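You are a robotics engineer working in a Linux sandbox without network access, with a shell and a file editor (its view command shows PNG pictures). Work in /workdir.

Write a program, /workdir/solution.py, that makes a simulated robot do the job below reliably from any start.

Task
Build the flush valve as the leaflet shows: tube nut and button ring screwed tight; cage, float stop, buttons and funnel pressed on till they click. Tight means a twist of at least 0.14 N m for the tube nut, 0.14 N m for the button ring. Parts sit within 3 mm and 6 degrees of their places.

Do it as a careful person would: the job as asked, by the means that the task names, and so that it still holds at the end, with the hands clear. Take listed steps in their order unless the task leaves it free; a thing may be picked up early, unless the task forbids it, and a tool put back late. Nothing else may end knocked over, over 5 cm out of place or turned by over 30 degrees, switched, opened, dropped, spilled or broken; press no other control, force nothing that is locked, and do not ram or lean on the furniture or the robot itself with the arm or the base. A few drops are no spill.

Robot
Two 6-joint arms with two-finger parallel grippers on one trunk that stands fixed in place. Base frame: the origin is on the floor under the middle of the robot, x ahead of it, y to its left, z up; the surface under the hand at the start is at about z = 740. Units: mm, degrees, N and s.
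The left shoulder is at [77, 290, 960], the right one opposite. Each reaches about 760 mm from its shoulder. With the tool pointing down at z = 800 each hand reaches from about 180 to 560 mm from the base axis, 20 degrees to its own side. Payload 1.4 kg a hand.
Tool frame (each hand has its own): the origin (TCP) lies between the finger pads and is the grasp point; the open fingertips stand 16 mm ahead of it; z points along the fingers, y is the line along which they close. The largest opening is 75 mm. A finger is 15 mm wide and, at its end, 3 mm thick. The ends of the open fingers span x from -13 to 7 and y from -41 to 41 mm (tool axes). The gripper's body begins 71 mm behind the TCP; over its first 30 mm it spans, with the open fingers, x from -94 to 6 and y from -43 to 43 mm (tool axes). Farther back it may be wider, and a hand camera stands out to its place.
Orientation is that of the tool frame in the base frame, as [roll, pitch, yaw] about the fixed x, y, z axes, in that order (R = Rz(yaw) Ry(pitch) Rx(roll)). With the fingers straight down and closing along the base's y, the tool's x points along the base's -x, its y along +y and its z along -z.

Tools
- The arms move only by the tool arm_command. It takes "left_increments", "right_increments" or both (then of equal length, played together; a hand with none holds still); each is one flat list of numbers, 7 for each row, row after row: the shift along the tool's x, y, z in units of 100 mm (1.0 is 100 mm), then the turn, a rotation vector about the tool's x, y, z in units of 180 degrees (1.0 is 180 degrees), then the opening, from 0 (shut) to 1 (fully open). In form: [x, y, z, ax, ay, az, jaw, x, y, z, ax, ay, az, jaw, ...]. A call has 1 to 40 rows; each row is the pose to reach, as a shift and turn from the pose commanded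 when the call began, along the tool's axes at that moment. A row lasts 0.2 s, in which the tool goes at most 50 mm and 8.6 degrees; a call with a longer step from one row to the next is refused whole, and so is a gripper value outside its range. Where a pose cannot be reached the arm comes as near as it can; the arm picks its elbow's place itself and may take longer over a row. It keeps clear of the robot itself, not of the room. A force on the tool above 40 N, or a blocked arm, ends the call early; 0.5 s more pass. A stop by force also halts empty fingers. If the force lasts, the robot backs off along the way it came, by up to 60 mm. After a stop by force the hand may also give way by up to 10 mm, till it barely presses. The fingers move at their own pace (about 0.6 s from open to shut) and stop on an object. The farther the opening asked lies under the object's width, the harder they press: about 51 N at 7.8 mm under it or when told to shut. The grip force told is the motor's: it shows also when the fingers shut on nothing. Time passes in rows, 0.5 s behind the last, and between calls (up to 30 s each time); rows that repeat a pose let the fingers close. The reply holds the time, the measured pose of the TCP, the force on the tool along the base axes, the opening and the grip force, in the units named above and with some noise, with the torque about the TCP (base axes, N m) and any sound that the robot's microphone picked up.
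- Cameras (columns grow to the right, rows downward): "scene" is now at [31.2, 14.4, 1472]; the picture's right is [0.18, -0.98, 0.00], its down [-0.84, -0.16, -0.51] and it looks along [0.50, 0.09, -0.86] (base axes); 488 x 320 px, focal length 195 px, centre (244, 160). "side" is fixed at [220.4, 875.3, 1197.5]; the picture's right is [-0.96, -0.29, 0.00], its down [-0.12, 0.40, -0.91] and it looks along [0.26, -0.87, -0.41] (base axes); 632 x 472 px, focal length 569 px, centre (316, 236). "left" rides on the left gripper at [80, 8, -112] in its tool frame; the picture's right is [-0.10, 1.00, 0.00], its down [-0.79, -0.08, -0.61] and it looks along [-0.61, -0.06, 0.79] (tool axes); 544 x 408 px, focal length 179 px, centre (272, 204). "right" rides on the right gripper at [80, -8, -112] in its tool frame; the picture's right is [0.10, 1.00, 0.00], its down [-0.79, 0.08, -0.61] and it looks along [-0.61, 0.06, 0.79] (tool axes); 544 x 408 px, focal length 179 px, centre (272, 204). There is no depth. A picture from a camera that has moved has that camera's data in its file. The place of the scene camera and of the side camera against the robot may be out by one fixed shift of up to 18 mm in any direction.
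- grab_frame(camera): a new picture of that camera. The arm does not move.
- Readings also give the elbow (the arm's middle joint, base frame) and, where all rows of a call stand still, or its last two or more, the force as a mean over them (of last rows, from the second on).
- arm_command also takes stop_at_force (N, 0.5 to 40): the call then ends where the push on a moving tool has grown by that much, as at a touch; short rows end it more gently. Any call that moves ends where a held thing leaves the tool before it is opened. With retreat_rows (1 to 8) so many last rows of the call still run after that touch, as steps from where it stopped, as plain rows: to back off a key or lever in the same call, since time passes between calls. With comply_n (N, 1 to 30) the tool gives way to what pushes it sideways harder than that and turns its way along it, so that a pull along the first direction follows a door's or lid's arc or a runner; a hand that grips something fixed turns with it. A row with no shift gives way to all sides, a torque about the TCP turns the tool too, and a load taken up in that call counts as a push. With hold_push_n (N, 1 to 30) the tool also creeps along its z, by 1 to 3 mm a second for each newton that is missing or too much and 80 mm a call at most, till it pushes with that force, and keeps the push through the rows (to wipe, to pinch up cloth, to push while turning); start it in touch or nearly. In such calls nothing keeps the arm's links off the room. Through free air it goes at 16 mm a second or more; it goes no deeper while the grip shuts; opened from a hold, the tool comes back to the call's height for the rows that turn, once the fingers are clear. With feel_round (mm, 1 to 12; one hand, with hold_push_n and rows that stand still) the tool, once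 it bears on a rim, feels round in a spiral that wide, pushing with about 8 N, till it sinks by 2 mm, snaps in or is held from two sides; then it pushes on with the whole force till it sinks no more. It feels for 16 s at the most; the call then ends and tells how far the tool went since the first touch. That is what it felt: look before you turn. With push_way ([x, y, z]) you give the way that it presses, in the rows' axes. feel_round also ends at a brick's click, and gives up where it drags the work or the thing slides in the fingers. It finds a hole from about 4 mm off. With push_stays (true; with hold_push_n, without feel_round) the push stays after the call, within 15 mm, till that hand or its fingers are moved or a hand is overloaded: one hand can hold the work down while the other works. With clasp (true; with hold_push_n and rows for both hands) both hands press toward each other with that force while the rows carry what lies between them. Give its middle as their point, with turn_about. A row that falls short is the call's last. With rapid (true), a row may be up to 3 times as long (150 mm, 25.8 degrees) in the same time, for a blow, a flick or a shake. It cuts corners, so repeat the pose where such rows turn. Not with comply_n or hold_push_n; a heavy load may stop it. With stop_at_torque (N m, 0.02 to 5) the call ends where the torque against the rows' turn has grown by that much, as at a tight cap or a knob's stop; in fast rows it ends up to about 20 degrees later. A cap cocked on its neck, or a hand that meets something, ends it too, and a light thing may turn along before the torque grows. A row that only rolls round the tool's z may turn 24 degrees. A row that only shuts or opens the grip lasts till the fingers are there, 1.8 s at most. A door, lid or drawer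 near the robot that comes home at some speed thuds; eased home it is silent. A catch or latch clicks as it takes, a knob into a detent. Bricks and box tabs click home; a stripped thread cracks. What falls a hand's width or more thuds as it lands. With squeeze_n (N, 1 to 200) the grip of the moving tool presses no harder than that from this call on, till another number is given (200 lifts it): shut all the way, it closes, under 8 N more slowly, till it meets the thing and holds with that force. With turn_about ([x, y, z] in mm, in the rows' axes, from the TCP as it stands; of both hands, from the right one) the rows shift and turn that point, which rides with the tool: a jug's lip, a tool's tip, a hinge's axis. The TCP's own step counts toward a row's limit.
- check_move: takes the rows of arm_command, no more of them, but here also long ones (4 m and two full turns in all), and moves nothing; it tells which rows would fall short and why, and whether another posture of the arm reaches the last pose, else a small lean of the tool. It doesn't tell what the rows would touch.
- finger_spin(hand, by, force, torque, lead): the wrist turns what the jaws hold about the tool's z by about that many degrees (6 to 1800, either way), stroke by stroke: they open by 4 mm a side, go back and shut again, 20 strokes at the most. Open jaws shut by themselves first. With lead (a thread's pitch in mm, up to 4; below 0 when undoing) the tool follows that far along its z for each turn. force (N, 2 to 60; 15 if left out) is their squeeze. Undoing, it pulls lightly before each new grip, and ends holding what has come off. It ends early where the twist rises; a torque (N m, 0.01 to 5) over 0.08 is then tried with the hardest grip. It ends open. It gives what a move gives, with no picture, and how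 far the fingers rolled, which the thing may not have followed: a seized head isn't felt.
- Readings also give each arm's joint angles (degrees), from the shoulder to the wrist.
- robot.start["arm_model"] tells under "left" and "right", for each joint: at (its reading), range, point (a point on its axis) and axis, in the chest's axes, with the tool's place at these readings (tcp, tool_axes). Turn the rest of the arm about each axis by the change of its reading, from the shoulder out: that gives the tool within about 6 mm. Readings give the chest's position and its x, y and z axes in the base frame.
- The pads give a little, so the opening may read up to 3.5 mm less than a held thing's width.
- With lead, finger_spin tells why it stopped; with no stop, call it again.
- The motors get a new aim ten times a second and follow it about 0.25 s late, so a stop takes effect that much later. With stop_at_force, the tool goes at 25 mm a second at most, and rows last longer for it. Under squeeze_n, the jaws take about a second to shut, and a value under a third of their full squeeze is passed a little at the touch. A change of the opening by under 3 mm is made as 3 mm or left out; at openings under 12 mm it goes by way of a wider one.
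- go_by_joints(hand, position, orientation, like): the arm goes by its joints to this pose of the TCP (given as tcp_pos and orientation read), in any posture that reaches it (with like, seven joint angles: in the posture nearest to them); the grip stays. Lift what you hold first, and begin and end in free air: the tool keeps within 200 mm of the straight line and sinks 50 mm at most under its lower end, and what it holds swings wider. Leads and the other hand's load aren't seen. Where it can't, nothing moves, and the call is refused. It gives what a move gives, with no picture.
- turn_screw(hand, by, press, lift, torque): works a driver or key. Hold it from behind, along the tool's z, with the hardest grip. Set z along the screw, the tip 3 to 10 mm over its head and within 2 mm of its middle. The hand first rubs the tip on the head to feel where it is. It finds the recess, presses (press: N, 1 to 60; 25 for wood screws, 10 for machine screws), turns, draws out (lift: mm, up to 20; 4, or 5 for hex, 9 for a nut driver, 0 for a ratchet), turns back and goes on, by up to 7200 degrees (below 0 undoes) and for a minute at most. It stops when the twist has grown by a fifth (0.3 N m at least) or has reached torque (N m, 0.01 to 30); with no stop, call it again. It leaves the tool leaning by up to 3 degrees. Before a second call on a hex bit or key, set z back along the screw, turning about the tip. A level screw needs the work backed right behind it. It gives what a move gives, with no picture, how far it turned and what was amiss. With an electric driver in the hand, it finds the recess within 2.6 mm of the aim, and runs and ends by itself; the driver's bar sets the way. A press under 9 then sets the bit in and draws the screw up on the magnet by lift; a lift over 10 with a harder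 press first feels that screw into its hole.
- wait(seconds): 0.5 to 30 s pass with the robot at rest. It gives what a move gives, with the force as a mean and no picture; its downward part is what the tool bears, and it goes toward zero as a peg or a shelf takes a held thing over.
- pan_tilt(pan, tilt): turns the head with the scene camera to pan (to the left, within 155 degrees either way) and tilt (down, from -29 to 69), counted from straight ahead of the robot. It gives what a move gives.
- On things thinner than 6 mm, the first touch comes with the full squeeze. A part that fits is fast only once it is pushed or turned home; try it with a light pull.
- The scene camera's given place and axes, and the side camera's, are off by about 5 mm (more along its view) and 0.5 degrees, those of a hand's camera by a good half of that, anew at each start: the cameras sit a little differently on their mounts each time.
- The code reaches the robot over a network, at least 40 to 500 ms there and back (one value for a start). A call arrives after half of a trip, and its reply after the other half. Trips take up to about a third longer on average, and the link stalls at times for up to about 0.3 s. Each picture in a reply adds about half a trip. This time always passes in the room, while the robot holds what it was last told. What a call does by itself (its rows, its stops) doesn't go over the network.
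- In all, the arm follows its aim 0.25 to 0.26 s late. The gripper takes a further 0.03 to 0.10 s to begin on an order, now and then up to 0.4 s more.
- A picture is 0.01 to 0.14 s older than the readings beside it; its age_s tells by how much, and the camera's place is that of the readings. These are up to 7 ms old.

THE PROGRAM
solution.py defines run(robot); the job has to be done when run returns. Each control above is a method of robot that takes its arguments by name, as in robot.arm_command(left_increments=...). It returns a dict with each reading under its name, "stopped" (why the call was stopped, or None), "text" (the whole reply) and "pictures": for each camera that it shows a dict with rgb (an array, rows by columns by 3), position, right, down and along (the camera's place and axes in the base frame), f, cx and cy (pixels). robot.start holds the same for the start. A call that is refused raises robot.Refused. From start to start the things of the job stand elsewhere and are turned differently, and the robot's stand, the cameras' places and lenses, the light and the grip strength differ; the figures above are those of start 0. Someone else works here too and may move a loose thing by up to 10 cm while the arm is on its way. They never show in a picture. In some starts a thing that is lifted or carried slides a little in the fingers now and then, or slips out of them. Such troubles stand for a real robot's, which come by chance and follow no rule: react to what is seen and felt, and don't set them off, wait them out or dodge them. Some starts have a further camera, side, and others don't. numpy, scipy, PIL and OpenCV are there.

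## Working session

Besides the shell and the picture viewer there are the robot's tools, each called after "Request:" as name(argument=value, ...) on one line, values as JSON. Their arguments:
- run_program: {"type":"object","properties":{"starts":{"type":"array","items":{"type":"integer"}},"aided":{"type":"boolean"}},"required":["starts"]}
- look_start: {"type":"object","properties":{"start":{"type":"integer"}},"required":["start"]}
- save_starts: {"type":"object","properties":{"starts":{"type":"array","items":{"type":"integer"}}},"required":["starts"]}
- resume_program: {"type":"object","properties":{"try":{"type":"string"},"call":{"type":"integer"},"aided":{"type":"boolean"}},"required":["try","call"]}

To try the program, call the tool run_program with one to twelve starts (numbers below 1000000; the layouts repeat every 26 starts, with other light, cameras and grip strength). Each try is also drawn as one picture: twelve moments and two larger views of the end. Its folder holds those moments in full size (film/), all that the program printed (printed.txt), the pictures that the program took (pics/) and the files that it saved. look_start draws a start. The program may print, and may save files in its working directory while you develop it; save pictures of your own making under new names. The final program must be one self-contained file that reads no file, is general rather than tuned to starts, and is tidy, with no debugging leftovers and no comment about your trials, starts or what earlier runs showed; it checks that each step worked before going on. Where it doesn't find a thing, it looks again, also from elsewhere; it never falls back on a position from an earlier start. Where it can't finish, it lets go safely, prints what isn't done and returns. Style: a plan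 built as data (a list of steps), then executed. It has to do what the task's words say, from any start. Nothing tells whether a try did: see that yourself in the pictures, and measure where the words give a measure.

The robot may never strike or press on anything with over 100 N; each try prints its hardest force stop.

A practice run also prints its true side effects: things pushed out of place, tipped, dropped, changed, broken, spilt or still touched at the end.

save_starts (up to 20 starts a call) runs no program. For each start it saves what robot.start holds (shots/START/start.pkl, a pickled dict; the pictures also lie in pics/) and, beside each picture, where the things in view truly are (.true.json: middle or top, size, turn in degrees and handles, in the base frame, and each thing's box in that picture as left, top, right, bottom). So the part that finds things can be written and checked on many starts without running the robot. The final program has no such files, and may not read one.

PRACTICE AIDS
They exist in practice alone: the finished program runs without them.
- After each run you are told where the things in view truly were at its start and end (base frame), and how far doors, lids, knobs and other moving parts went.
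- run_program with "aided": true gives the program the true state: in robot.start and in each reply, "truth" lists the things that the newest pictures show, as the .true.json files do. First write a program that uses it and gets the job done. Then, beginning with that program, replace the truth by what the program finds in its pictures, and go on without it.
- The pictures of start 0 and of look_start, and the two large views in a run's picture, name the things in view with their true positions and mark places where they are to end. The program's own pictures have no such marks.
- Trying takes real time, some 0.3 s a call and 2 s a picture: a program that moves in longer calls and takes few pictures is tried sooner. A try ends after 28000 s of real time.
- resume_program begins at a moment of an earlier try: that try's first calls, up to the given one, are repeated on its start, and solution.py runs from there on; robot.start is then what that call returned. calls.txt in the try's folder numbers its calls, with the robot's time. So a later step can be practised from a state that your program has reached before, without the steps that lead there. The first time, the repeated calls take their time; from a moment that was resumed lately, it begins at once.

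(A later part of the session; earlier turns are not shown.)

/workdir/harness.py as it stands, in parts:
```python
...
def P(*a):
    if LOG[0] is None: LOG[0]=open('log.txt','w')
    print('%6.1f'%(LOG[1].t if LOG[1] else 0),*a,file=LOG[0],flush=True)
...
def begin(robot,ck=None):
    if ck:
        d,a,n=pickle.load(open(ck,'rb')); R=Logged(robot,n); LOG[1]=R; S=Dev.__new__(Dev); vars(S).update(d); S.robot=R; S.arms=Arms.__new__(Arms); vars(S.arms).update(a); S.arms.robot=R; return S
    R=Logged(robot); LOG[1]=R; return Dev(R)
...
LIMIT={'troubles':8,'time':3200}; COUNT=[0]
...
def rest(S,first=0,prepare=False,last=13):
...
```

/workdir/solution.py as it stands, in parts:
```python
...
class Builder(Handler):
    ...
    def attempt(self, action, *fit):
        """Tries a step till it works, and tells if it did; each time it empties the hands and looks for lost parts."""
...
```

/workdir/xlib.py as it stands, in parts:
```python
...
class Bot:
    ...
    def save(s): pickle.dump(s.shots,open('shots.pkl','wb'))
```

```bash
cd /workdir; grep -n "def sees\|def likeness\|def study\|def lose\|def bottom\|^FAIR\|def agreement\|def rate\|def recover\|def shake" core.py; awk '/    def study\(/,/    def relocate/' core.py | head -120; sed -n 1850,1890p core.py; cat exp_full.py | head -70
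```

```text
741:    def agreement(self, edges, colour):
765:FAIR = 0.35       # the share of its edges that a picture must bear out for a solid to count as seen
1413:    def study(self, picture, hand, *doubts):
1617:    def bottom(self, name):
1632:    def lose(self, name):
1870:    def likeness(self, rating, name):
1874:    def sees(self, hand, name, mm=30, yaws=(0, -15, 15, -30, 30)):
2223:        def rate(hand, T):
    def study(self, picture, hand, *doubts):
        """For doubts, each a part and a spread, it also tries whether these parts have moved by so much."""
        solids = {name: (SHAPES[name], COLOUR[name]) for name in self.parts()}
        solids.update(MARKS if 'cover' in solids else {})
        own, other = gripper(hand, round(self.arms.opening(hand)))[:2], self.other_arm(hand)
        other = other[:3] + other[-len(ARM_LINKS):]

        @lru_cache(maxsize=1)
        def placed(belief):
            return ({name: (SHAPES[name], belief[name]) for name in self.parts()},
                    [(solid, belief[hand]) for solid in own])

        def screens(belief, name):
            parts, fingers = placed(belief)
            return [v for n, v in parts.items() if n != ('cover' if name in MARKS else name)] + fingers + other

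        prior = self.belief
        belief, rating = align(prior, picture, hand + ' camera', solids, screens)
        if len(rating) > 1 and mean_share(rating.values()) < 0.55:
            loose = prior.copy()
            loose.unsettle(hand)
            other_belief, second = align(loose, picture, hand + ' camera', solids, screens)
            if mean_share(second.values()) > max(mean_share(rating.values()) + 0.12, 0.55):
                prior, belief, rating = loose, other_belief, second
        doubts = [doubt for doubt in doubts if doubt[0] in rating and rating[doubt[0]][1] < 0.7]
        if doubts:
            loose = prior.copy()
            for doubt in doubts:
                loose.loosen(*doubt)
            loose, second = align(loose, picture, hand + ' camera', solids, screens)
            if any(second[name][1] > max(rating[name][1] + 0.12, FAIR) for name, *_ in doubts if name in second):
                belief, rating = loose, second
        self.belief.become(belief)
        return rating

    def calibrate(self, hand, picture):
        """Fits the camera's place on the hand to the outline of the empty fingers."""
        fingers = {hand: (Fingers(self.arms.opening(hand)), 'dark')}
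        belief, rating = align(self.belief, picture, hand + ' camera', fingers, lambda *_: [])
        if rating[hand][1] > 0.7:
            self.belief.become(belief)
        return rating[hand][1] > 0.7


PARK = {hand: shift(200, 450 * side, 1000) @ down(20 * side, 0) for hand, side in SIDE.items()}


# ---------------------------------------------------------------- finding things

TABLE_HALF = np.array([357, 710.0])
TABLE_TOP = Solid(box((-357, 357), (-710, 710), (-1, 0)))
WALLS = Solid(box((365, 600), (-1000, 1000), (0, 900)), box((-600, 600), (-1100, -810), (0, 900)))
LEAFLET = Solid(Block([(x + t, y, z) for x, z in ((0, 0), (138, 263)) for y in (-210, 210) for t in (0, 4)]))
LEAFLET_ROOM = Solid(Block([(x, y, z) for x, z in ((-6, 0), (136, 272), (155, 272), (200, 0)) for y in (-222, 222)]))
UNSEEN = Solid(box((150, 900), (-800, 800), (-200, 6)))       # lifted to the height of the parts not yet found
LOOKOUTS = ((290, 470, 30, 5), (450, 420, 0, 25), (300, 280, -10, 0),       # x, y, heading and lean of the left hand
            (470, 250, -25, 25), (440, 60, -10, 25), (300, 60, -30, 0))
SPOTS = np.mgrid[200:761:70, -630:631:70, TABLE:TABLE + 1].reshape(3, -1).T
CHANCE, SURE = 0.38, 1.2       # the score that a wrong pose may get; the evidence that settles where a part is


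def overhead(picture):
    """The picture as a camera in the same place would take it if it looked straight down, at 4 mm a pixel."""
    eye = picture.stated[:3, 3]
    v, u = np.mgrid[:330, :560]
    ground = np.dstack([1400.0 - 4 * v, 1120.0 - 4 * u, 0 * u + TABLE])
    return Picture(dict(rgb=picture.sample(picture.rgb, picture.project(carry(inv(picture.stated), ground))),
                        f=(eye[2] - TABLE) / 4, cx=(1122 - eye[1]) / 4, cy=(1402 - eye[0]) / 4, position=eye,
                        right=[0, -1, 0], down=[-1, 0, 0], along=[0, 0, -1]))


def locate(picture, camera, solid, colour, guesses, reach, screens=()):
    """Slides each guessed pose over the table by up to reach pixels; returns pairs of score and pose, best first."""
    found = []
    for T in guesses:
        edges = picture.edges(camera, solid, T, screens)
        if edges:
            (score, offset), = peaks(picture.scores(edges, colour, reach), 1)
            middle = carry(T, edges.points.mean(0))
            moved = picture.on_level(camera, picture.project(carry(inv(camera), middle)) + offset, middle[2])
            found.append((score * min(1, 0.3 + edges.seen), shift(*moved - middle) @ T))
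    return sorted(found, key=lambda pair: -pair[0])


def find_furniture(picture):
    """The poses of the table and of the leaflet on it, and the worse of their scores."""
    top = overhead(picture)

    def best(solid, colour, guesses, reach, yaws):
        score, T = locate(top, top.stated, solid, colour, guesses, reach)[0]
        for _ in range(2):
            score, T = locate(top, top.stated, solid, colour, T @ turn('z', yaws), 8)[0]
        return score, T

    guesses = shift(600, 0, TABLE) @ turn('z', np.arange(-60, 61, 2))
    score, table = best(TABLE_TOP, 'wood', guesses, 65, np.arange(-1, 1.1, 0.5))
    guesses = [table @ shift(x, y) @ turn('z', yaw)
               for x in (0, 150) for y in range(-450, 451, 150) for yaw in (-8, -3, 3, 8)]
    second, leaflet = best(LEAFLET, 'white', guesses, 35, np.arange(-4, 4.1))
    return table, leaflet, min(score, second)


def bare(picture, camera, screens):
    """Where in the picture the screens leave the nearer part of the table in sight."""
    width, height = picture.extent
    P = picture.on_level(camera, np.mgrid[1.5:width:4, 1.5:height:4].T, TABLE)
    points, eye = P.reshape(-1, 3), camera[:3, 3]
    free = norm(points - eye, axis=1) < 650
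    for solid, T in screens:
        free[free] = ~solid.hides(carry(inv(T), points[free]), carry(inv(T), eye))
    return cv2.erode(np.kron(free.reshape(P.shape[:2]), np.ones((4, 4))).astype(np.uint8), np.ones((5, 5))) > 0


def patches(mask):
    """The pixels of each patch in a mask."""
    count, labels, stats, _ = cv2.connectedComponentsWithStats(
        cv2.morphologyEx(mask.astype(np.uint8), cv2.MORPH_CLOSE, np.ones((3, 3))))
    return [np.argwhere(labels == k)[:, ::-1] for k in range(1, count) if 15 < stats[k, cv2.CC_STAT_AREA] < 25000]


                inner, outer = (picture.sample(picture.rgb, picture.project(carry(
                    M, np.c_[r * np.cos(a), r * np.sin(a), 0 * a + height * top])))
                    for r in (0.45 * bore, (bore + radius) / 2))
                face = np.median(outer, axis=0)
                return np.median(norm(inner - face, axis=1)) / (norm(face) + 30)
        return None

    def check_ends(self, name):
        """Looks from close by which way round a knob rests; it stays unproven till that was seen with it standing."""
        belief, votes = self.belief, 0.0
        up = belief[name][2, 2]
        for sign in (1, -1):
            value = self.hollowness(name, sign > 0) if sign * up > -0.5 and abs(votes) < 0.2 else None
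            votes += 0 if value is None else sign * (0.3 - value)
        if votes < 0:
            middle = shift(*SHAPES[name].middle)
            belief.local[name] = belief[name] @ middle @ turn('x', 180) @ inv(middle)
        if votes and not lying(belief[name]):
            self.unproven.discard(name)

    def likeness(self, rating, name):
        """How well a picture bears out a part and its family."""
        return mean_share([rating[other] for other in self.family(name) if other in rating])

    def sees(self, hand, name, mm=30, yaws=(0, -15, 15, -30, 30)):
        """Whether a new picture shows the part within about so many mm and such turns; the belief follows it."""
        picture, belief, base = self.shoot(hand), self.belief, self.bottom(name)
        best = self.likeness(self.study(picture, hand, (base, spread([4, 4, 0.1], [0.1, 0.1, 6]))), name), belief.copy()
        if best[0] > (FAIR if mm <= 30 else 0.6):
            return True
        before, turned = belief.copy(), base in KEYED or lying(belief[base])
        for yaw in yaws if turned else (0,):
            belief.become(before.copy())
            middle = shift(*carry(belief[base], SHAPES[base].middle))
            belief.local[base] = middle @ turn('z', yaw) @ inv(middle) @ belief[base]
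            belief.loosen(base, spread([mm, mm, 0.1], [0.1, 0.1, 8]))
            best = max(best, (self.likeness(self.study(picture, hand), name), belief.copy()), key=lambda pair: pair[0])
        belief.become(best[1] if best[0] > 0.55 else before)
        return best[0] > 0.55


import sys; sys.path.insert(0,'/workdir')
from harness import *
def run(robot):
    S=begin(robot)
    try:
        if S.attempt(S.survey): S.save('survey'); rest(S,0,True)
    except Exception: S.save('fail'); P(traceback.format_exc()); print(traceback.format_exc()[-200:])
```

```bash
cd /workdir; sed -n 196,222p runs/054_start168/calls.txt; python3 - <<'E'
import glob,os
from PIL import Image
run='054_start168'
C={int(l.split()[0]):(float(l.split()[1]),l.split()[3]) for l in open('runs/%s/calls.txt'%run)}
A=sorted((int(os.path.basename(f).split('_')[0]),f) for f in glob.glob('runs/%s/pics/*.png'%run) if not os.path.basename(f).startswith('000'))
F=dict(zip([n for n in C if C[n][1]=='grab_frame'],[f for _,f in A]))
W=Image.new('RGB',(1088,408))
for i,n in enumerate((205,208)): W.paste(Image.open(F[n]).rotate(180),(544*i,0))
W.resize((1632,612),Image.LANCZOS).save('v/a.png')
E
```

```text
196 295.6 s grab_frame
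197 295.7 s grab_frame
198 297.9 s arm_command
199 298.0 s grab_frame
200 298.1 s grab_frame
201 299.5 s arm_command
202 300.8 s arm_command
203 308.1 s arm_command
204 309.7 s arm_command
205 310.0 s grab_frame
206 311.7 s arm_command
207 311.8 s grab_frame
208 313.8 s grab_frame
209 317.2 s arm_command
210 318.4 s arm_command
211 319.3 s arm_command
212 320.7 s arm_command
213 322.2 s arm_command
214 325.6 s arm_command
215 330.3 s arm_command
216 357.0 s arm_command
217 357.1 s grab_frame
218 361.0 s arm_command
219 361.1 s grab_frame
220 363.8 s arm_command
221 367.4 s arm_command
222 368.8 s arm_command
```

View /workdir/v/a.png

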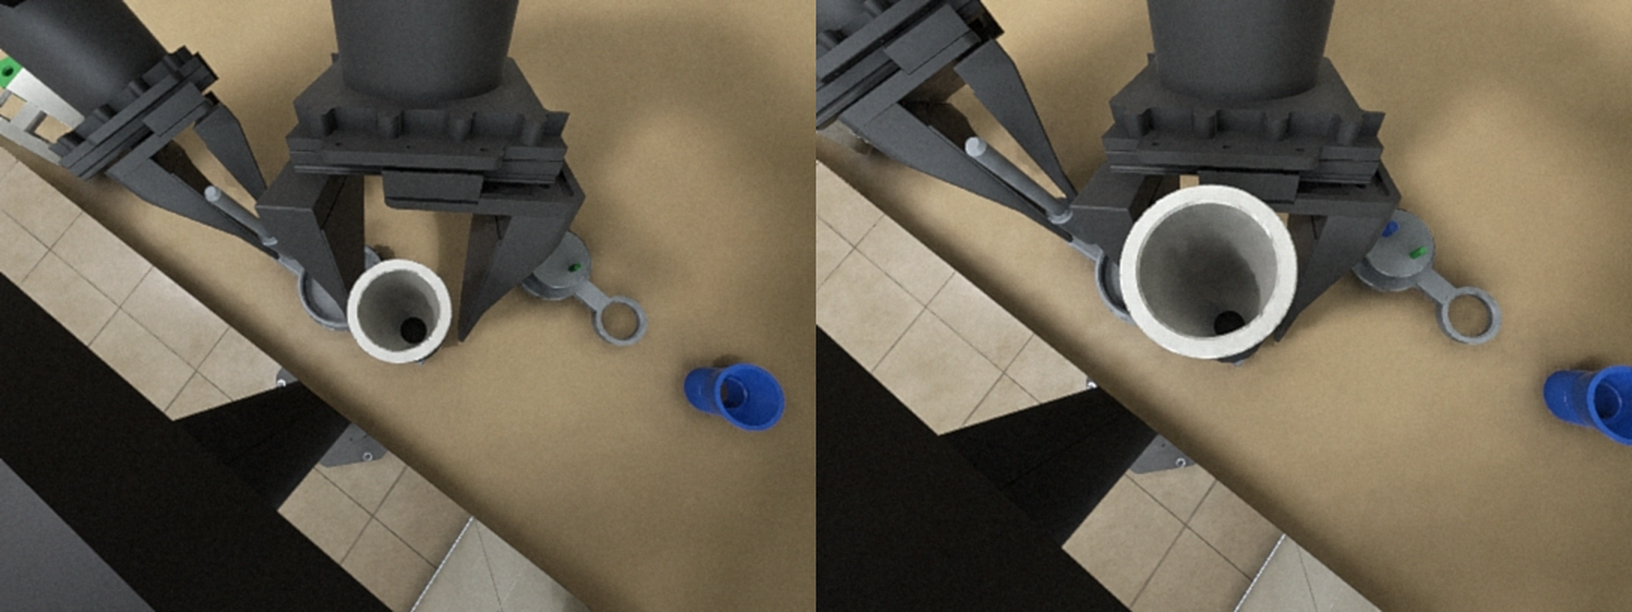

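```bash
cd /workdir; cat harness.py; cat exp_resume.py; cat exp_wedge.py; grep -n "def mean_share" -A6 core.py; grep -n "def family" -A6 core.py; grep -n "^def align" -A62 core.py
```

```text
"""dev harness: logging, overlays, checkpoints"""
from dv import *
import traceback,functools,tab
KNOWN=tuple([h+'_'+k+':' for h in SIDE for k in 'tcp_pos,orientation,contact_force,mean force,ft_torque,opening,gripper_force,joint angles,elbow'.split(',')]+['time_s','chest ','head pan','stops so far'])
INJECT={}; VICTIMS=set()
class Logged:
    def __init__(s,robot,n=0): s.r=robot; s.n=n; s.start=robot.start; s.Refused=robot.Refused; s.t=0; s.truth={}; s.last=robot.start
    def __getattr__(s,k):
        if k.startswith('__') or k=='r': raise AttributeError(k)
        f=getattr(s.r,k)
        def g(**a):
            hit=False
            if k=='arm_command' and INJECT.get('hand') and len(a.get(INJECT['hand']+'_increments',[]))>=7*INJECT['rows']:
                key=INJECT.pop('hand')+'_increments'; R=np.reshape(a[key],(-1,7)); R=R[:max(3,int(round(INJECT['at']*len(R))))]; R[-2:,6]=min(1,(INJECT['width']+14)/75); a[key]=R.ravel().tolist(); hit=True
            s.n+=1; r=f(**a)
            if hit: r=dict(r); r['stopped']='INJECTED: the held thing left the tool'
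            pass; s.t=r.get('time_s',s.t); s.last=r
            if r.get('truth'): s.truth={NAME.get(t['name'],t['name']):t for t in r['truth']}
            extra=[l for l in r['text'].split('\n') if l.strip() and not l.startswith(KNOWN) and 'joints allow' not in l and l!=r['stopped']]
            if k!='grab_frame':
                h='left' if 'left_increments' in a or a.get('hand')=='left' else 'right'
                o={x:y for x,y in a.items() if 'incr' not in x}
                P('    #%d %s %s rows %d'%(s.n,k[:3],h[0],len(a.get(h+'_increments',[]))//7),o or '',ns(r.get(h+'_tcp_pos'),1),'F',ns(r.get(h+'_mean force') or r.get(h+'_contact_force'),0),'M',ns(r.get(h+'_ft_torque'),2),'jaw',r.get(h+'_opening'),ns([r.get(h+'_gripper_force')],1),r['stopped'] or '',' | '.join(extra)[:250])
            return r
        return g
LOG=[None,None]
def ns(v,d): return ' '.join('%.*f'%(d,x) for x in v)
def P(*a):
    if LOG[0] is None: LOG[0]=open('log.txt','w')
    print('%6.1f'%(LOG[1].t if LOG[1] else 0),*a,file=LOG[0],flush=True)
def short(v):
    if isinstance(v,np.ndarray) and v.shape==(4,4): return 'T(%.0f,%.0f,%.0f;yaw %.0f tilt %.0f)'%(*v[:3,3],bearing(v[:2,0]),tilt(v))
    if isinstance(v,np.ndarray) and v.ndim==3: return 'poses'
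    if isinstance(v,np.ndarray) and v.ndim==1 and len(v)>3: return '[%.0f..%.0f]'%(v[0],v[-1])
    if isinstance(v,Fit): return v.part
    if isinstance(v,Grasp): return 'G(h%g l%g)'%(v.height,v.lean)
    if isinstance(v,(tuple,list)): return '('+','.join(short(x) for x in v)[:150]+')'
    if callable(v) or isinstance(v,dict): return '.'
    if isinstance(v,float): return '%.2f'%v
    return str(v)
def traced(cls,names):
    for n in names:
        if not hasattr(cls,n): continue
        def mk(n,f):
            @functools.wraps(f)
            def g(self,*a,**k):
                t=time.process_time(); P('>',n,*map(short,a)); r=f(self,*a,**k)
                if r is not None or time.process_time()-t>3: P('<',n,short(r),'cpu %.1f'%(time.process_time()-t))
                return r
            return g
        setattr(cls,n,mk(n,getattr(cls,n)))
TOP=[c for c in vars(core).values() if isinstance(c,type) and issubclass(c,Scene)][-1]
RNG=np.random.default_rng(abs(hash(os.getcwd()))%999)
class Dev(TOP):
    focus=None
    def study(self,picture,hand,*doubts):
        t=time.process_time(); before=self.belief.copy(); R=super().study(picture,hand,*doubts); B=self.belief; n=self.robot.n
        os.makedirs('ov',exist_ok=True)
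        P('  look',hand[0],'#%d'%n,' '.join('%s%s:%d'%(k[:2],k[-2:],100*q) for k,(e,q) in R.items()),'cpu %.1f'%(time.process_time()-t))
        f=doubts[0][0] if doubts else None
        f=self.focus.part if self.focus and (f=='foot' or f is None) else f
        if f in B:
            extra=''
            if self.focus and self.focus.part==f and norm(self.offset(self.focus)[:2,3])<15:
                O=self.offset(self.focus); extra='seat off %s tilt %s'%(O[:3,3].round(2),deg(O[:2,2]).round(1))
            if B.parent[f] in SIDE: extra+=' in hand %s'%B.local[f][:3,3].round(1)
            P('      ',f,short(B[f]),'moved',(B[f]-before[f])[:3,3].round(1) if f in before else '',extra,'| foot',short(B['foot']) if 'foot' in B else '')
        pickle.dump(dict(shot=dict(f=picture.focal,cx=picture.centre[0]+.5,cy=picture.centre[1]+.5,rgb=picture.rgb.astype(np.uint8),right=picture.stated[:3,0],down=picture.stated[:3,1],along=picture.stated[:3,2],position=picture.stated[:3,3]),
            hand=hand,focus=f,before=small(before),after=small(B,0),doubts=doubts,openings={h:self.arms.opening(h) for h in SIDE},truth=self.robot.truth,rating={k:q for k,(e,q) in R.items()}),open('ov/%04d.pkl'%n,'wb'))
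        return R
    def route(self,hand,goal):
        t=time.process_time(); r=super().route(hand,goal)
        if r is None: P('NOROUTE',hand,'start',why(self,hand,self.arms.joints(hand)),'goal',goal.round(),why(self,hand,goal))
        elif time.process_time()-t>2: P('slow route %.1f'%(time.process_time()-t),len(r))
        return r
    def carry_to(self,hand,T):
        name,g=self.held[hand]
        if name in VICTIMS:
            VICTIMS.discard(name); INJECT.update(hand=hand,rows=6,at=RNG.uniform(.15,.95),width=g.width); builtins.print('%.0f drop'%self.robot.t,name,'%.2f'%INJECT['at'])
        super().carry_to(hand,T); INJECT.pop('hand',None)
    def search(self,*a):
        u=self.unsure(); super().search(*a)
        for n in u:
            t=self.robot.truth.get(n)
            P('FOUND',n,short(self.belief[n]) if n in self.belief else None,'trust %.1f'%self.trust[n],'TRUE',t and (t['centre'],t.get('tilt')))
    def save(self,tag):
        d={k:v for k,v in vars(self).items() if k not in('robot','arms')}; a={k:v for k,v in vars(self.arms).items() if k!='robot'}; a['reply']={k:v for k,v in a['reply'].items() if k!='pictures'}
        pickle.dump((d,a,self.robot.n),open('ck_%s.pkl'%tag.replace(' ','_'),'wb')); P('== checkpoint',tag,'call',self.robot.n)
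def small(B,cov=1):
    B=B.copy(); B.cov=B.cov if cov else None; return B
traced(Dev,'tumble look_on_base relocate hover mount twist hollowness check_ends free_hands attempt prepare lose lower put_aside fetch next_move pick put_down move travel watch bring_on press leave screw stroke choose_site close_on park survey search seize hold_foot regrip clear_away recover'.split())
def begin(robot,ck=None):
    if ck:
        d,a,n=pickle.load(open(ck,'rb')); R=Logged(robot,n); LOG[1]=R; S=Dev.__new__(Dev); vars(S).update(d); S.robot=R; S.arms=Arms.__new__(Arms); vars(S.arms).update(a); S.arms.robot=R; return S
    R=Logged(robot); LOG[1]=R; return Dev(R)
def number(): return int(os.getcwd().split('start')[-1])
def quick_start(S,start):
    B=S.belief
    for n,t in tab.truth(start).items():
        if n in NAME: B.put(NAME[n],None,truepose(t),spread([1,1,.1],[.1,.1,1]) if t['tilt']<45 else spread([1,1,.5],[2,2,2]))
    for h in SIDE: P('cal',S.calibrate(h,Picture(S.robot.start['pictures'][h])))
    for h in SIDE: S.travel(h,PARK[h])
    S.robot.pan_tilt(pan=0,tilt=58)
    S.table,S.leaflet,sc=find_furniture(S.frame('scene')); S.furnish()
    for n in SHAPES: S.trust[n]=SURE+.9
    for h in SIDE:
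        s=SIDE[h]
        for x,y,z,hd,ln in [(300,280,940,-10,0),(400,60,940,-10,25)]:
            S.travel(h,shift(x,y*s,z)@down(hd*s,ln)); pic=S.shoot(h); P('cal',S.calibrate(h,pic),B.local[h+' camera'][:3,3]); S.study(pic,h)
        S.park(h)
def why(S,hand,q):
    """gap per solid/obstacle"""
    q=np.atleast_2d(q); names=['tips','body','cam']+[n for n in S.parts() if S.root(n)==hand]+['upper','fore','wrist']
    obs=list(zip(['wall','leaflet']+[n for n in S.parts() if not S.root(n)],S.standing()))+[('trunk',(TRUNK,np.eye(4)))]+[('other%d'%k,o) for k,o in enumerate(S.other_arm(hand))]
    out=[]
    for n,(s,T) in zip(names,S.arm_solids(hand,q)):
        for m,o in obs:
            if m=='trunk' and n in('upper','fore','wrist'): continue
            g=clearance(s,T,[o]).min()
            if g<19: out.append('%s-%s %.0f'%(n,m,g))
        if headroom(s,T).min()<19: out.append('%s-table %.0f'%(n,headroom(s,T).min()))
    return out
def report(S,start):
    B=S.belief; tr={NAME[n]:t for n,t in tab.truth(start).items() if n in NAME}
    A=np.array([carry(B[n],SHAPES[n].middle)[:2] for n in S.parts()]); Q=np.array([tr[n]['centre'][:2] for n in S.parts()])
    M=cv2.estimateAffinePartial2D(A,Q,method=cv2.LMEDS)[0]; E=norm(A@M[:,:2].T+M[:,2]-Q,axis=1); out=[]
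    for n,e in zip(S.parts(),E):
        k=0 if n in KEYED else 2; a=truepose(tr[n])[:3,k]@B[n][:3,k]; a=deg(np.arccos(np.clip(abs(a) if n in REVERSIBLE and n not in KNOBS else a,-1,1)))
        if e>5 or a>12: out.append((n,int(e),int(a)))
    lf=tab.truth(start).get('leaflet'); L=M[:,:2]@carry(S.leaflet,LEAFLET.middle)[:2]+M[:,2]
    return 'WRONG %s missing %s yaw %.1f err %.1f leaflet %s'%(out,[n for n in SHAPES if n not in B],bearing(M[:,0]),E.mean(),(L-lf['centre'][:2]).round() if lf else '')
import builtins
class Abort(Exception): pass
LIMIT={'troubles':8,'time':3200}; COUNT=[0]
def _print(*a):
    P('PRINT',*a); builtins.print('%.0f'%LOG[1].t,*a); COUNT[0]+=a[0]=='Trouble:'
    if a[0]=='Trouble:' and (COUNT[0]>LIMIT['troubles'] or LOG[1].t>LIMIT['time']): raise Abort()
core.print=_print
_disc=Dev.discover
def disc(self,*a):
    _disc(self,*a); P('  unsure',' '.join('%s:%.1f%s'%(n,self.trust[n],'' if n in self.belief else 'X') for n in self.unsure() if n in a[2]))
Dev.discover=disc
_chart=Dev.chart
def chart(self,tour,overview):
    pickle.dump((tour,overview,self.table,self.leaflet,dict(self.belief.joints),self.mounts),open('tour.pkl','wb')); _chart(self,tour,overview)
    P('RESULT',report(self,number()%26))
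Dev.chart=chart
_ff=core.find_furniture
def ff(p): r=_ff(p); P('furniture',short(r)); return r
core.find_furniture=ff
def rest(S,first=0,prepare=False,last=13):
    undone,fit=list(PLAN[first:last]),None
    if not prepare or S.attempt(S.prepare):
        if prepare: S.save('foot')
        for fit in PLAN[first:last]:
            S.focus=fit; ok=S.attempt(S.mount,fit); S.save(fit.part)
            if ok: undone.remove(fit)
            elif S.belief.parent.get(fit.part)!=fit.base: break
    S.withdraw(fit); core.print('UNDONE',[f.part for f in undone],'calls',S.robot.n,'cpu %.0f'%time.process_time())
import sys; sys.path.insert(0,'/workdir')
from harness import *
def run(robot):
    S=begin(robot,'/workdir/runs/038_start123/ck_nut.pkl'); LIMIT.update(troubles=6,time=1700)
    try: rest(S,2,False,3)
    except Exception: S.save('fail'); P(traceback.format_exc()); print(traceback.format_exc()[-200:])
import sys; sys.path.insert(0,'/workdir')
from harness import *
def run(robot):
    keys=('right_opening','right_gripper_force','right_tcp_pos','right_contact_force','left_opening','left_gripper_force')
    builtins.print({k:robot.start[k] for k in keys})
    a=robot.grab_frame(camera='left'); b=robot.grab_frame(camera='right')
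    class R:
        start={**robot.start,'pictures':{**a['pictures'],**b['pictures']}}; Refused=robot.Refused
        def __getattr__(s,k): return getattr(robot,k)
    S=begin(R()); B=S.belief; LIMIT.update(troubles=9,time=2400)
    try:
        for n,t in tab.truth(16).items():
            if n in NAME: B.put(NAME[n],None,truepose(t),spread([1,1,.1],[.1,.1,1]) if t['tilt']<45 else spread([1,1,.5],[2,2,2]))
        T=shift(332,59,790)@turn('z',94)@shift(*-SHAPES['foot'].middle); T[2,3]=TABLE
        B.put('foot',None,T,spread([1,1,.1],[.1,.1,1])); S.site=T
        for f in PLAN[:8]: B.put(f.part,f.base,shift(f.seat[0],0,f.seat[1]),spread([.4,.4,.1],[.3,.3,0])); S.fast.add(f.part)
        for h in SIDE: S.calibrate(h,Picture(R.start['pictures'][h]))
        for n in SHAPES: S.trust[n]=SURE+.9
        for h in SIDE: S.unwedge(h)
        builtins.print('after',S.arms.opening('right'),S.arms.squeeze('right')); S.frame('right')
        S.arms.line('right',shift(-20,0,70)@B['right'],mm=15); S.frame('right')
        for h in ('right','right','right','left','left'):
            with suppress(NoWay): S.park(h)
        S.table,S.leaflet,sc=find_furniture(S.frame('scene')); S.furnish()
        for h in SIDE:
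            s=SIDE[h]
            for x,y,z,hd,ln in [(300,280,940,-10,0),(400,120,980,-10,25)]:
                S.travel(h,shift(x,y*s,z)@down(hd*s,ln)); pic=S.shoot(h); S.calibrate(h,pic); S.study(pic,h)
            S.park(h)
        S.lose('cover'); rest(S,8,False,11)
    except Exception: S.save('fail'); P(traceback.format_exc()); print(traceback.format_exc()[-300:])
1009:def mean_share(ratings):
1010-    """How well a picture bears out several solids together."""
1011-    return np.average([share for _, share in ratings],
1012-                      weights=[edges.weight.sum() for edges, _ in ratings]) if ratings else 0
1013-
1014-
1015-# ---------------------------------------------------------------- moving the arms
1623:    def family(self, name):
1624-        return [other for other in self.parts() if self.bottom(other) == self.bottom(name)]
1625-
1626-    def loose(self, name):
1627-        return name not in self.belief or self.family(name) == [name] and not self.root(name)
1628-
1629-    def unsure(self):
954:def align(prior, picture, camera, solids, screens):
955-    """Fits the belief to the edges of the solids (name: solid and colour); screens(belief, name) may hide them.
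956-
957-    Returns the new belief and, for each solid in view, its edges and how well the picture bears them out.
958-    """
959-    def edges_of(belief, names):
960-        C = belief[camera]
961-        found = {name: picture.edges(C, solids[name][0], belief[name], screens(belief, name)) for name in names}
962-        return {name: edges for name, edges in found.items() if edges and edges.size > 5}
963-
964-    in_view, eye = edges_of(prior, solids), prior.frame(camera)
965-    names, rows, slack, candidates = list(in_view), [], [], []
966-    for k, (name, edges) in enumerate(in_view.items()):
967-        M, J = prior.relative(eye, name)
968-        rows.append(picture.gain(M, np.tile(edges.points.mean(0), (2, 1)), np.eye(2)) @ J)
969-        slack += [1.2 + 0.015 * edges.size] * 2
970-        reach = int(min(3.5 * np.sqrt(np.diag(rows[k] @ prior.cov @ rows[k].T).max()) + 4, 60))
971-        candidates += [(k, 25 * (score - 0.2), offset)
972-                       for score, offset in peaks(picture.scores(edges, solids[name][1], reach), 4) if score > 0.2]
973-    chosen = {}
974-    if candidates:
975-        H, slack = np.vstack(rows), np.array(slack)
976-        chosen = consistent_shifts(candidates, H @ prior.cov @ H.T + np.diag(slack ** 2))
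977-    rating = {name: (edges, 0.0) for name, edges in in_view.items()}
978-    while chosen:
979-        pick = np.ravel([(2 * k, 2 * k + 1) for k in chosen])
980-        belief, dx = prior.updated(H[pick] / slack[pick, None], np.ravel(list(chosen.values())) / slack[pick])
981-        doubt = belief.cov
982-        for shrink in (1.0, 0.5, 0.0):
983-            matched, eye = {}, belief.frame(camera)
984-            for name, edges in edges_of(belief, [names[k] for k in chosen]).items():
985-                M, J = belief.relative(eye, name)
986-                G = picture.gain(M, edges.points, edges.normals)
987-                sigma = np.hypot(0.8, shrink * np.sqrt((G @ (J @ doubt @ J.T) * G).sum(1)))
988-                offset, strength = picture.match(edges, sigma)
989-                weight = edges.weight / edges.length.clip(2) * strength / (strength + 15)
990-                weight *= 0.4 if solids[name][1] == 'chrome' else 1
991-                matched[name] = edges, edges.pixels + offset[:, None] * edges.normals, weight, 0.6 * sigma
992-            for _ in range(2 * bool(matched)):
993-                eye, blocks = belief.frame(camera), []
994-                for name, evidence in matched.items():
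995-                    M, J = belief.relative(eye, name)
996-                    A, z = edge_evidence(picture, M, solids[name][0].give, *evidence)
997-                    blocks.append(np.c_[A @ J, z + A @ J @ dx])
998-                blocks = np.vstack(blocks)
999-                belief, dx = prior.updated(blocks[:, :-1], blocks[:, -1])
1000-        for name, edges in edges_of(belief, matched).items():
1001-            rating[name] = edges, picture.agreement(edges, solids[name][1])
1002-        good = {k: offset for k, offset in chosen.items() if rating[names[k]][1] > FAIR}
1003-        if len(good) == len(chosen):
1004-            return belief, rating
1005-        chosen = good
1006-    return prior, rating
1007-
1008-
1009-def mean_share(ratings):
1010-    """How well a picture bears out several solids together."""
1011-    return np.average([share for _, share in ratings],
1012-                      weights=[edges.weight.sum() for edges, _ in ratings]) if ratings else 0
1013-
1014-
1015-# ---------------------------------------------------------------- moving the arms
1016-
```

```bash
cd /workdir; cat > exp_nut.py <<'E'
import sys; sys.path.insert(0,'/workdir')
from harness import *
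def run(robot):
    S=begin(robot); LIMIT.update(troubles=2,time=700)
    try:
        if S.attempt(S.survey): S.save('survey'); rest(S,0,True,2)
    except Exception: S.save('fail'); P(traceback.format_exc()); print(traceback.format_exc()[-200:])
E
cp exp_nut.py solution.py
```

```text
(no output)
```

Request:
run_program(starts=[168], aided=true)

```text
start 168: the program ran to its end; ended at 522 s after 361 calls; force stops 0; side effects: none; picture: runs/055_start168/film.png
truly, at the start (base frame, mm): valve foot middle [459.0, 155.0, 790.0], turned -165.0 degrees; valve seal middle [306.0, 421.0, 747.0], turned 73.0 degrees; valve piston middle [343.0, 610.0, 774.0], turned -119.0 degrees; ring float middle [554.0, 428.0, 755.0], turned -134.0 degrees; overflow tube middle [513.0, 6.0, 807.0], turned -85.0 degrees; side float middle [270.0, 314.0, 754.0], turned -16.0 degrees; valve cover middle [390.0, -184.0, 755.0], turned -99.0 degrees; tube nut middle [327.0, 85.0, 747.0], turned -41.0 degrees; valve cage middle [283.0, 233.0, 768.0], turned 93.0 degrees; float stop middle [413.0, 405.0, 748.0], turned 144.0 degrees; button ring middle [421.0, -53.0, 747.0], turned -62.0 degrees; large flush button middle [604.0, 299.0, 749.0], turned -98.0 degrees; small flush button middle [315.0, 26.0, 747.0], turned -102.0 degrees; overflow funnel middle [298.0, -57.0, 753.0], turned -39.0 degrees; leaflet middle [744.0, 243.0, 873.0], turned -90.0 degrees
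truly, at the end (base frame, mm): valve foot middle [289.0, -49.0, 790.0], turned -90.0 degrees; valve seal middle [306.0, 421.0, 747.0], turned 73.0 degrees; valve piston middle [343.0, 610.0, 774.0], turned -119.0 degrees; ring float middle [554.0, 428.0, 755.0], turned -134.0 degrees; overflow tube middle [290.0, -105.0, 823.0], turned -154.0 degrees; side float middle [270.0, 314.0, 754.0], turned -16.0 degrees; valve cover middle [390.0, -184.0, 755.0], turned -99.0 degrees; tube nut middle [289.0, -104.0, 772.0], turned -72.0 degrees; valve cage middle [283.0, 233.0, 768.0], turned 93.0 degrees; float stop middle [413.0, 405.0, 748.0], turned 144.0 degrees; button ring middle [421.0, -53.0, 747.0], turned -62.0 degrees; large flush button middle [604.0, 299.0, 749.0], turned -98.0 degrees; small flush button middle [280.0, 142.0, 747.0], turned -133.0 degrees; overflow funnel middle [379.0, -305.0, 753.0], turned -42.0 degrees
502 The nut is tight at 0.53 N m.
522 UNDONE [] calls 361 cpu 108
```

```bash
cd /workdir; cp sol_v4.py solution.py; R=$(ls -d runs/*_start168 | tail -1); echo $R; awk '/> mount nut/{f=1} f' $R/log.txt | grep -v "  #" | cut -c1-170 | head -120
```

```text
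runs/055_start168
 201.8 > mount nut
 201.8 > fetch nut .
 201.8 > next_move nut ((None,.)) ()
 201.8 < next_move (right,G(h9.5 l-30),-45.00,None,True) cpu 0.3
 201.8 > seize right nut G(h9.5 l-30) -45.00
 201.8 > park left
 201.8 > travel left T(200,450,1000;yaw -160 tilt 180)
 208.0 > travel right T(341,73,785;yaw 135 tilt 150) 54
 214.3   look r #145 foot:71 tube:92 nuut:87 cage:79 coer:80 smon:58 blem:92 grem:100 cpu 0.2
 214.3        nut T(337,77,740;yaw 2 tilt 0) moved [-0.1 -0.   0. ]  | foot T(296,-46,740;yaw -90 tilt 0)
 215.8 > close_on right nut G(h9.5 l-30) -45.00 35
 217.2   look r #148 foot:74 nuut:72 cage:98 coer:76 bung:103 smon:61 cpu 0.2
 217.2        nut T(337,77,740;yaw 2 tilt 0) moved [-0.   0.1  0. ]  | foot T(296,-46,740;yaw -90 tilt 0)
 220.2   look r #152 foot:74 tube:98 nuut:84 cage:77 coer:81 smon:57 blem:88 grem:100 cpu 0.2
 220.2        nut T(337,78,770;yaw 2 tilt 0) moved [-1.1  0.7 -0.3]  in hand [-1.4 -0.  17.5] | foot T(296,-46,740;yaw -90 tilt 0)
 220.2 < fetch (right,None) cpu 1.7
 220.2 > bring_on right nut
 220.2 > hover right nut
 220.2 > travel right T(298,-119,921;yaw 108 tilt 149)
 223.8 > watch right nut T(0,0,0;yaw 40 tilt 0)
 223.8 > travel left T(200,-42,856;yaw 45 tilt 114)
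 229.5 < watch (left) cpu 0.2
 229.5   look r #155 foot:72 tube:60 nuut:76 bung:107 laon:71 cpu 0.2
 229.5        nut T(295,-112,905;yaw -25 tilt 1) moved [-0.9 -0.1 -0.3] seat off [  0.09  -1.8  140.45] tilt [-1.2 -0.1] in hand [-1.6 -0.  17.2] | foot T(296,-46,740;yaw
 229.5   look l #157 foot:72 tube:69 nuut:67 cpu 0.1
 229.5        nut T(294,-112,904;yaw -26 tilt 1) moved [-0.1  0.2 -0.2] seat off [ -0.18  -1.57 140.14] tilt [ 0.5 -0.1] in hand [-1.3  0.  17.4] | foot T(296,-46,740;yaw
 229.5 < hover (T(0,0,0;yaw 40 tilt 0),(left)) cpu 0.9
 231.6   look r #161 foot:76 tube:43 nuut:61 bung:103 cpu 0.2
 231.6        nut T(296,-111,884;yaw -26 tilt 1) moved [ 0.4 -0.4 -0.1] seat off [  0.22   0.44 119.94] tilt [0.2 0.3] in hand [-1.4  0.  17.5] | foot T(296,-46,740;yaw -
 231.6   look l #161 foot:72 tube:49 nuut:58 cpu 0.1
 231.6        nut T(296,-111,884;yaw -26 tilt 1) moved [ 0.   0.  -0.2] seat off [  0.25   0.47 119.73] tilt [0.1 0.5] in hand [-1.4 -0.  17.5] | foot T(296,-46,740;yaw -
 231.6   look r #161 foot:76 tube:43 nuut:63 bung:103 cpu 0.1
 231.6        nut T(297,-113,886;yaw -25 tilt 9) moved [ 1.  -2.   1.6] seat off [  1.94   0.39 121.64] tilt [-9.2  1. ] in hand [-2.   0.2 15.1] | foot T(296,-46,740;yaw
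 231.6   look l #161 foot:73 tube:48 nuut:32 cpu 0.1
 231.6        nut T(297,-113,886;yaw -25 tilt 9) moved [-0. -0. -0.] seat off [  1.95   0.42 121.61] tilt [-9.2  1. ] in hand [-2.   0.2 15.1] | foot T(296,-46,740;yaw -9
 234.7   look r #165 foot:75 tube:84 nuut:74 bung:97 cpu 0.2
 234.7        nut T(297,-111,873;yaw -27 tilt 0) moved [ 0.2  0.2 -0.3] seat off [  0.65   0.15 108.38] tilt [-0.2 -0.1] in hand [-1.  -0.  17.4] | foot T(297,-46,740;yaw
 234.7   look l #165 foot:66 tube:43 nuut:69 cpu 0.2
 234.7        nut T(297,-111,873;yaw -27 tilt 1) moved [-0.2  0.2  0.1] seat off [  0.54   0.13 108.49] tilt [ 0.3 -0.3] in hand [-0.9  0.  17.5] | foot T(296,-46,740;yaw
 237.2   look r #169 foot:76 tube:85 nuut:74 bung:109 cpu 0.2
 237.2        nut T(297,-111,865;yaw -27 tilt 0) moved [ 0.3 -0.1 -0.3] seat off [  0.58   0.23 100.43] tilt [ 0.  -0.1] in hand [-0.9 -0.  17.4] | foot T(297,-46,740;yaw
 237.2   look l #169 foot:68 tube:60 nuut:61 cpu 0.2
 237.2        nut T(297,-111,865;yaw -27 tilt 1) moved [ 0.  -0.3  0.2] seat off [  0.77   0.21 100.81] tilt [-1.1 -0.1] in hand [-1.   0.  17.2] | foot T(297,-46,740;yaw
 240.0   look r #173 foot:71 tube:79 nuut:72 bung:98 cpu 0.2
 240.0        nut T(296,-110,853;yaw -27 tilt 0) moved [-0.7  0.7 -0.2] seat off [-0.48 -0.56 88.4 ] tilt [0.1 0.1] in hand [-1.   0.  17.2] | foot T(297,-47,740;yaw -90 
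 240.0   look l #173 foot:62 tube:58 nuut:71 cpu 0.2
 240.0        nut T(296,-111,853;yaw -27 tilt 0) moved [-0.1 -0.   0.2] seat off [-0.47 -0.61 88.63] tilt [-0.1  0.1] in hand [-0.9  0.  17.1] | foot T(297,-47,740;yaw -9
 243.0   look r #177 foot:76 tube:79 nuut:73 bung:99 cpu 0.2
 243.0        nut T(296,-111,839;yaw -27 tilt 0) moved [ 0.2  0.  -0.2] seat off [ 0.01 -0.28 74.83] tilt [-0.1  0. ] in hand [-1.   0.  17.1] | foot T(297,-46,740;yaw -9
 243.0   look l #177 foot:57 tube:52 nuut:62 cpu 0.2
 243.0        nut T(296,-111,839;yaw -27 tilt 0) moved [-0.1 -0.1  0.2] seat off [-0.1  -0.36 75.06] tilt [0.3 0.1] in hand [-0.8 -0.  16.9] | foot T(297,-47,740;yaw -90 
 245.9   look r #181 foot:73 tube:76 nuut:78 bung:99 cpu 0.2
 245.9        nut T(297,-111,827;yaw -27 tilt 0) moved [ 0.5 -0.   0. ] seat off [ 0.37 -0.05 62.68] tilt [-0.2  0. ] in hand [-0.7  0.  17. ] | foot T(297,-46,740;yaw -9
 245.9   look l #181 foot:52 tube:52 nuut:77 cpu 0.2
 245.9        nut T(297,-111,827;yaw -27 tilt 0) moved [ 0.  -0.1  0.1] seat off [ 0.31 -0.1  62.85] tilt [-0.1  0.1] in hand [-0.6 -0.  16.9] | foot T(297,-47,740;yaw -9
 249.0   look r #185 foot:75 tube:82 nuut:58 bung:100 cpu 0.2
 249.0        nut T(297,-111,814;yaw -27 tilt 0) moved [ 0.2 -0.3 -0. ] seat off [ 0.48  0.27 49.67] tilt [-0.1 -0.3] in hand [-0.8 -0.  16.9] | foot T(297,-46,740;yaw -9
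 249.0   look l #185 foot:48 tube:50 nuut:90 cpu 0.3
 249.0        nut T(297,-111,814;yaw -27 tilt 0) moved [-0.  -0.2 -0. ] seat off [ 0.5   0.2  49.68] tilt [-0.4 -0.3] in hand [-0.8 -0.  16.9] | foot T(297,-46,740;yaw -9
 252.1   look r #189 foot:75 tube:86 bung:102 cpu 0.1
 252.1        nut T(296,-110,801;yaw -27 tilt 0) moved [-0.5  0.4  0.1] seat off [-0.34 -0.36 37.09] tilt [-0.  -0.2] in hand [-0.8 -0.  16.9] | foot T(297,-46,740;yaw -9
 252.1   look l #189 foot:56 tube:54 nuut:58 cpu 0.2
 252.1        nut T(296,-110,801;yaw -27 tilt 1) moved [-0.   0.1 -0.5] seat off [-0.53 -0.35 36.62] tilt [ 0.  -0.7] in hand [-0.9 -0.  17.3] | foot T(297,-47,740;yaw -9
 252.1   look r #189 foot:75 tube:86 bung:102 cpu 0.1
 252.1        nut T(296,-110,801;yaw -27 tilt 0) moved [-0.5  0.4  0.1] seat off [-0.34 -0.36 37.09] tilt [-0.  -0.2] in hand [-0.8 -0.  16.9] | foot T(297,-46,740;yaw -9
 252.1   look l #189 foot:58 tube:54 nuut:57 cpu 0.2
 252.1        nut T(296,-109,801;yaw -27 tilt 1) moved [-0.3  1.  -0.7] seat off [-1.49 -0.22 36.34] tilt [ 0.1 -1.4] in hand [-0.2  0.  18.1] | foot T(297,-47,740;yaw -9
 255.5   look r #193 foot:75 tube:84 bung:107 cpu 0.1
 255.5        nut T(298,-111,788;yaw -27 tilt 0) moved [-0.2  0.5  0.2] seat off [ 0.19  0.79 23.77] tilt [-0.7 -0.8] in hand [-0.9 -0.  17.3] | foot T(296,-47,740;yaw -9
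 255.5   look l #193 foot:50 tube:43 nuut:57 cpu 0.3
 255.5        nut T(298,-110,788;yaw -27 tilt 1) moved [-0.   0.2 -0.4] seat off [ 0.03  0.81 23.33] tilt [-0.1 -1. ] in hand [-1.  -0.  17.8] | foot T(296,-47,740;yaw -9
 255.5   look r #193 foot:75 tube:84 bung:107 cpu 0.1
 255.5        nut T(298,-111,788;yaw -27 tilt 0) moved [-0.2  0.5  0.2] seat off [ 0.19  0.79 23.77] tilt [-0.7 -0.8] in hand [-0.9 -0.  17.3] | foot T(296,-47,740;yaw -9
 255.5   look l #193 foot:60 tube:42 nuut:56 cpu 0.2
 255.5        nut T(298,-110,787;yaw -27 tilt 1) moved [-0.1  0.5 -0.5] seat off [-0.3   0.8  23.23] tilt [-0.1 -1.6] in hand [-0.8 -0.  18.1] | foot T(296,-47,740;yaw -9
 257.9   look r #197 foot:67 tube:47 coer:88 bung:101 cpu 0.3
 257.9        nut T(297,-111,775;yaw -28 tilt 0) moved [ 0.6 -0.4  0. ] seat off [ 0.34 -0.14 10.23] tilt [-0.2 -0.3] in hand [-1.   0.  17.8] | foot T(296,-47,740;yaw -9
 257.9   look l #197 foot:59 tube:35 nuut:61 cpu 0.3
 257.9        nut T(297,-111,775;yaw -28 tilt 0) moved [-0.  -0.1  0.2] seat off [ 0.48 -0.22 10.35] tilt [-0.2 -0.4] in hand [-1.1  0.  17.6] | foot T(297,-47,740;yaw -9
 257.9   look r #197 foot:67 tube:47 coer:88 bung:101 cpu 0.3
 257.9        nut T(297,-111,775;yaw -28 tilt 0) moved [ 0.6 -0.4  0. ] seat off [ 0.34 -0.14 10.23] tilt [-0.2 -0.3] in hand [-1.   0.  17.8] | foot T(296,-47,740;yaw -9
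 257.9   look l #197 foot:61 tube:35 nuut:64 cpu 0.2
 257.9        nut T(296,-111,775;yaw -27 tilt 0) moved [-0.3  0.5  0.6] seat off [-0.21 -0.26 10.76] tilt [-0.5 -0.3] in hand [-0.3 -0.2 17.6] | foot T(297,-47,740;yaw -9
 261.5   look r #201 foot:74 tube:44 coer:92 bung:102 cpu 0.2
 261.5        nut T(298,-110,770;yaw -27 tilt 1) moved [ 0.2 -0.3  0.5] seat off [-0.52 -0.01  6.11] tilt [-0.1 -0.7] in hand [-1.1  0.  17.7] | foot T(297,-46,740;yaw -9
 261.5   look l #201 foot:58 tube:57 nuut:81 cpu 0.2
 261.5        nut T(298,-110,770;yaw -27 tilt 1) moved [-0.  -0.1 -0.2] seat off [-0.59 -0.15  5.95] tilt [-0.6 -0.7] in hand [-1.2  0.  17.8] | foot T(297,-46,740;yaw -9
 261.5 < bring_on (left) cpu 7.1
 261.5 > leave right nut (left)
 265.7 > look_on_base nut (right,left) (5.95)
 265.7   look r #207 foot:78 tube:88 bung:98 cpu 0.1
 265.7        nut T(298,-110,770;yaw -27 tilt 0) moved [-0.1  0.  -0. ] seat off [ 0.   -0.    5.95] tilt [ 0. -0.] | foot T(297,-46,740;yaw -90 tilt 0)
 265.7   look l #207 foot:55 tube:51 nuut:73 cpu 0.2
 265.7        nut T(298,-110,770;yaw -27 tilt 1) moved [-0.2  0.   0.1] seat off [-0.09 -0.17  6.08] tilt [-0.7 -0.8] | foot T(297,-46,740;yaw -90 tilt 0)
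 265.7 < look_on_base True cpu 0.4
 265.7 > screw nut
 265.7 > stroke nut
 265.7 < stroke (right,G(h9.5 l-30),[30..-90]) cpu 0.4
 265.7 > hold_foot left poses
 265.7 > seize left foot G(h42 l-40) 165.00 200
 265.7 > travel left T(298,7,844;yaw -105 tilt 140) 28
 278.0   look l #213 foot:64 tube:84 nuut:77 cage:67 coer:65 bung:89 blem:83 grem:63 cpu 0.5
 278.0        nut T(298,-111,770;yaw -27 tilt 1) moved [-0.1 -0.4 -0.1] seat off [ 0.14 -0.24  6.12] tilt [-0.6 -0.8] | foot T(297,-47,740;yaw -90 tilt 0)
 278.0 > close_on left foot G(h42 l-40) 165.00 200
 280.4   look l #215 foot:67 tube:94 nuut:69 cage:49 coer:71 bung:80 blem:90 grem:67 cpu 0.4
 280.4        nut T(297,-111,770;yaw -27 tilt 1) moved [-0.2  0.1  0.1] seat off [-0.04 -0.22  6.2 ] tilt [-0.7 -0.6] | foot T(297,-47,740;yaw -90 tilt 0)
 281.9 > park left
 281.9 > seize right nut G(h9.5 l-30) 30.00 30
 281.9 > park left
 281.9 > travel right T(302,-108,816;yaw -150 tilt 150) 54
 291.1   look r #220 foot:81 tube:77 nuut:88 cage:73 siat:66 coer:75 fuel:91 grem:80 cpu 0.2
 291.1        nut T(297,-111,770;yaw -27 tilt 1) moved [ 0.   0.1 -0. ] seat off [ 0.01 -0.24  6.18] tilt [-0.8 -0.5] | foot T(297,-47,740;yaw -90 tilt 0)
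 291.1 > close_on right nut G(h9.5 l-30) 30.00 30
 292.8   look r #222 foot:82 tube:68 coer:78 fuel:92 blem:84 grem:83 cpu 0.2
 292.8        nut T(297,-111,770;yaw -27 tilt 1) moved [ 0.  0. -0.] seat off [ 0.04 -0.26  6.19] tilt [-0.8 -0.5] | foot T(297,-46,740;yaw -90 tilt 0)
 294.4 > twist right nut [30..-90]
 303.9 < twist [30..-90] cpu 0.0
 307.5   look r #230 foot:75 tube:72 nuut:93 coer:83 bung:96 fuel:98 blem:93 cpu 0.2
 307.5        nut T(297,-111,770;yaw -27 tilt 1) moved [-0.2 -0.2 -0. ] seat off [ 0.04 -0.24  5.5 ] tilt [-0.7 -0.5] | foot T(297,-47,740;yaw -90 tilt 0)
 312.5   look r #232 foot:81 tube:70 coer:78 fuel:91 blem:67 grem:87 cpu 0.2
```

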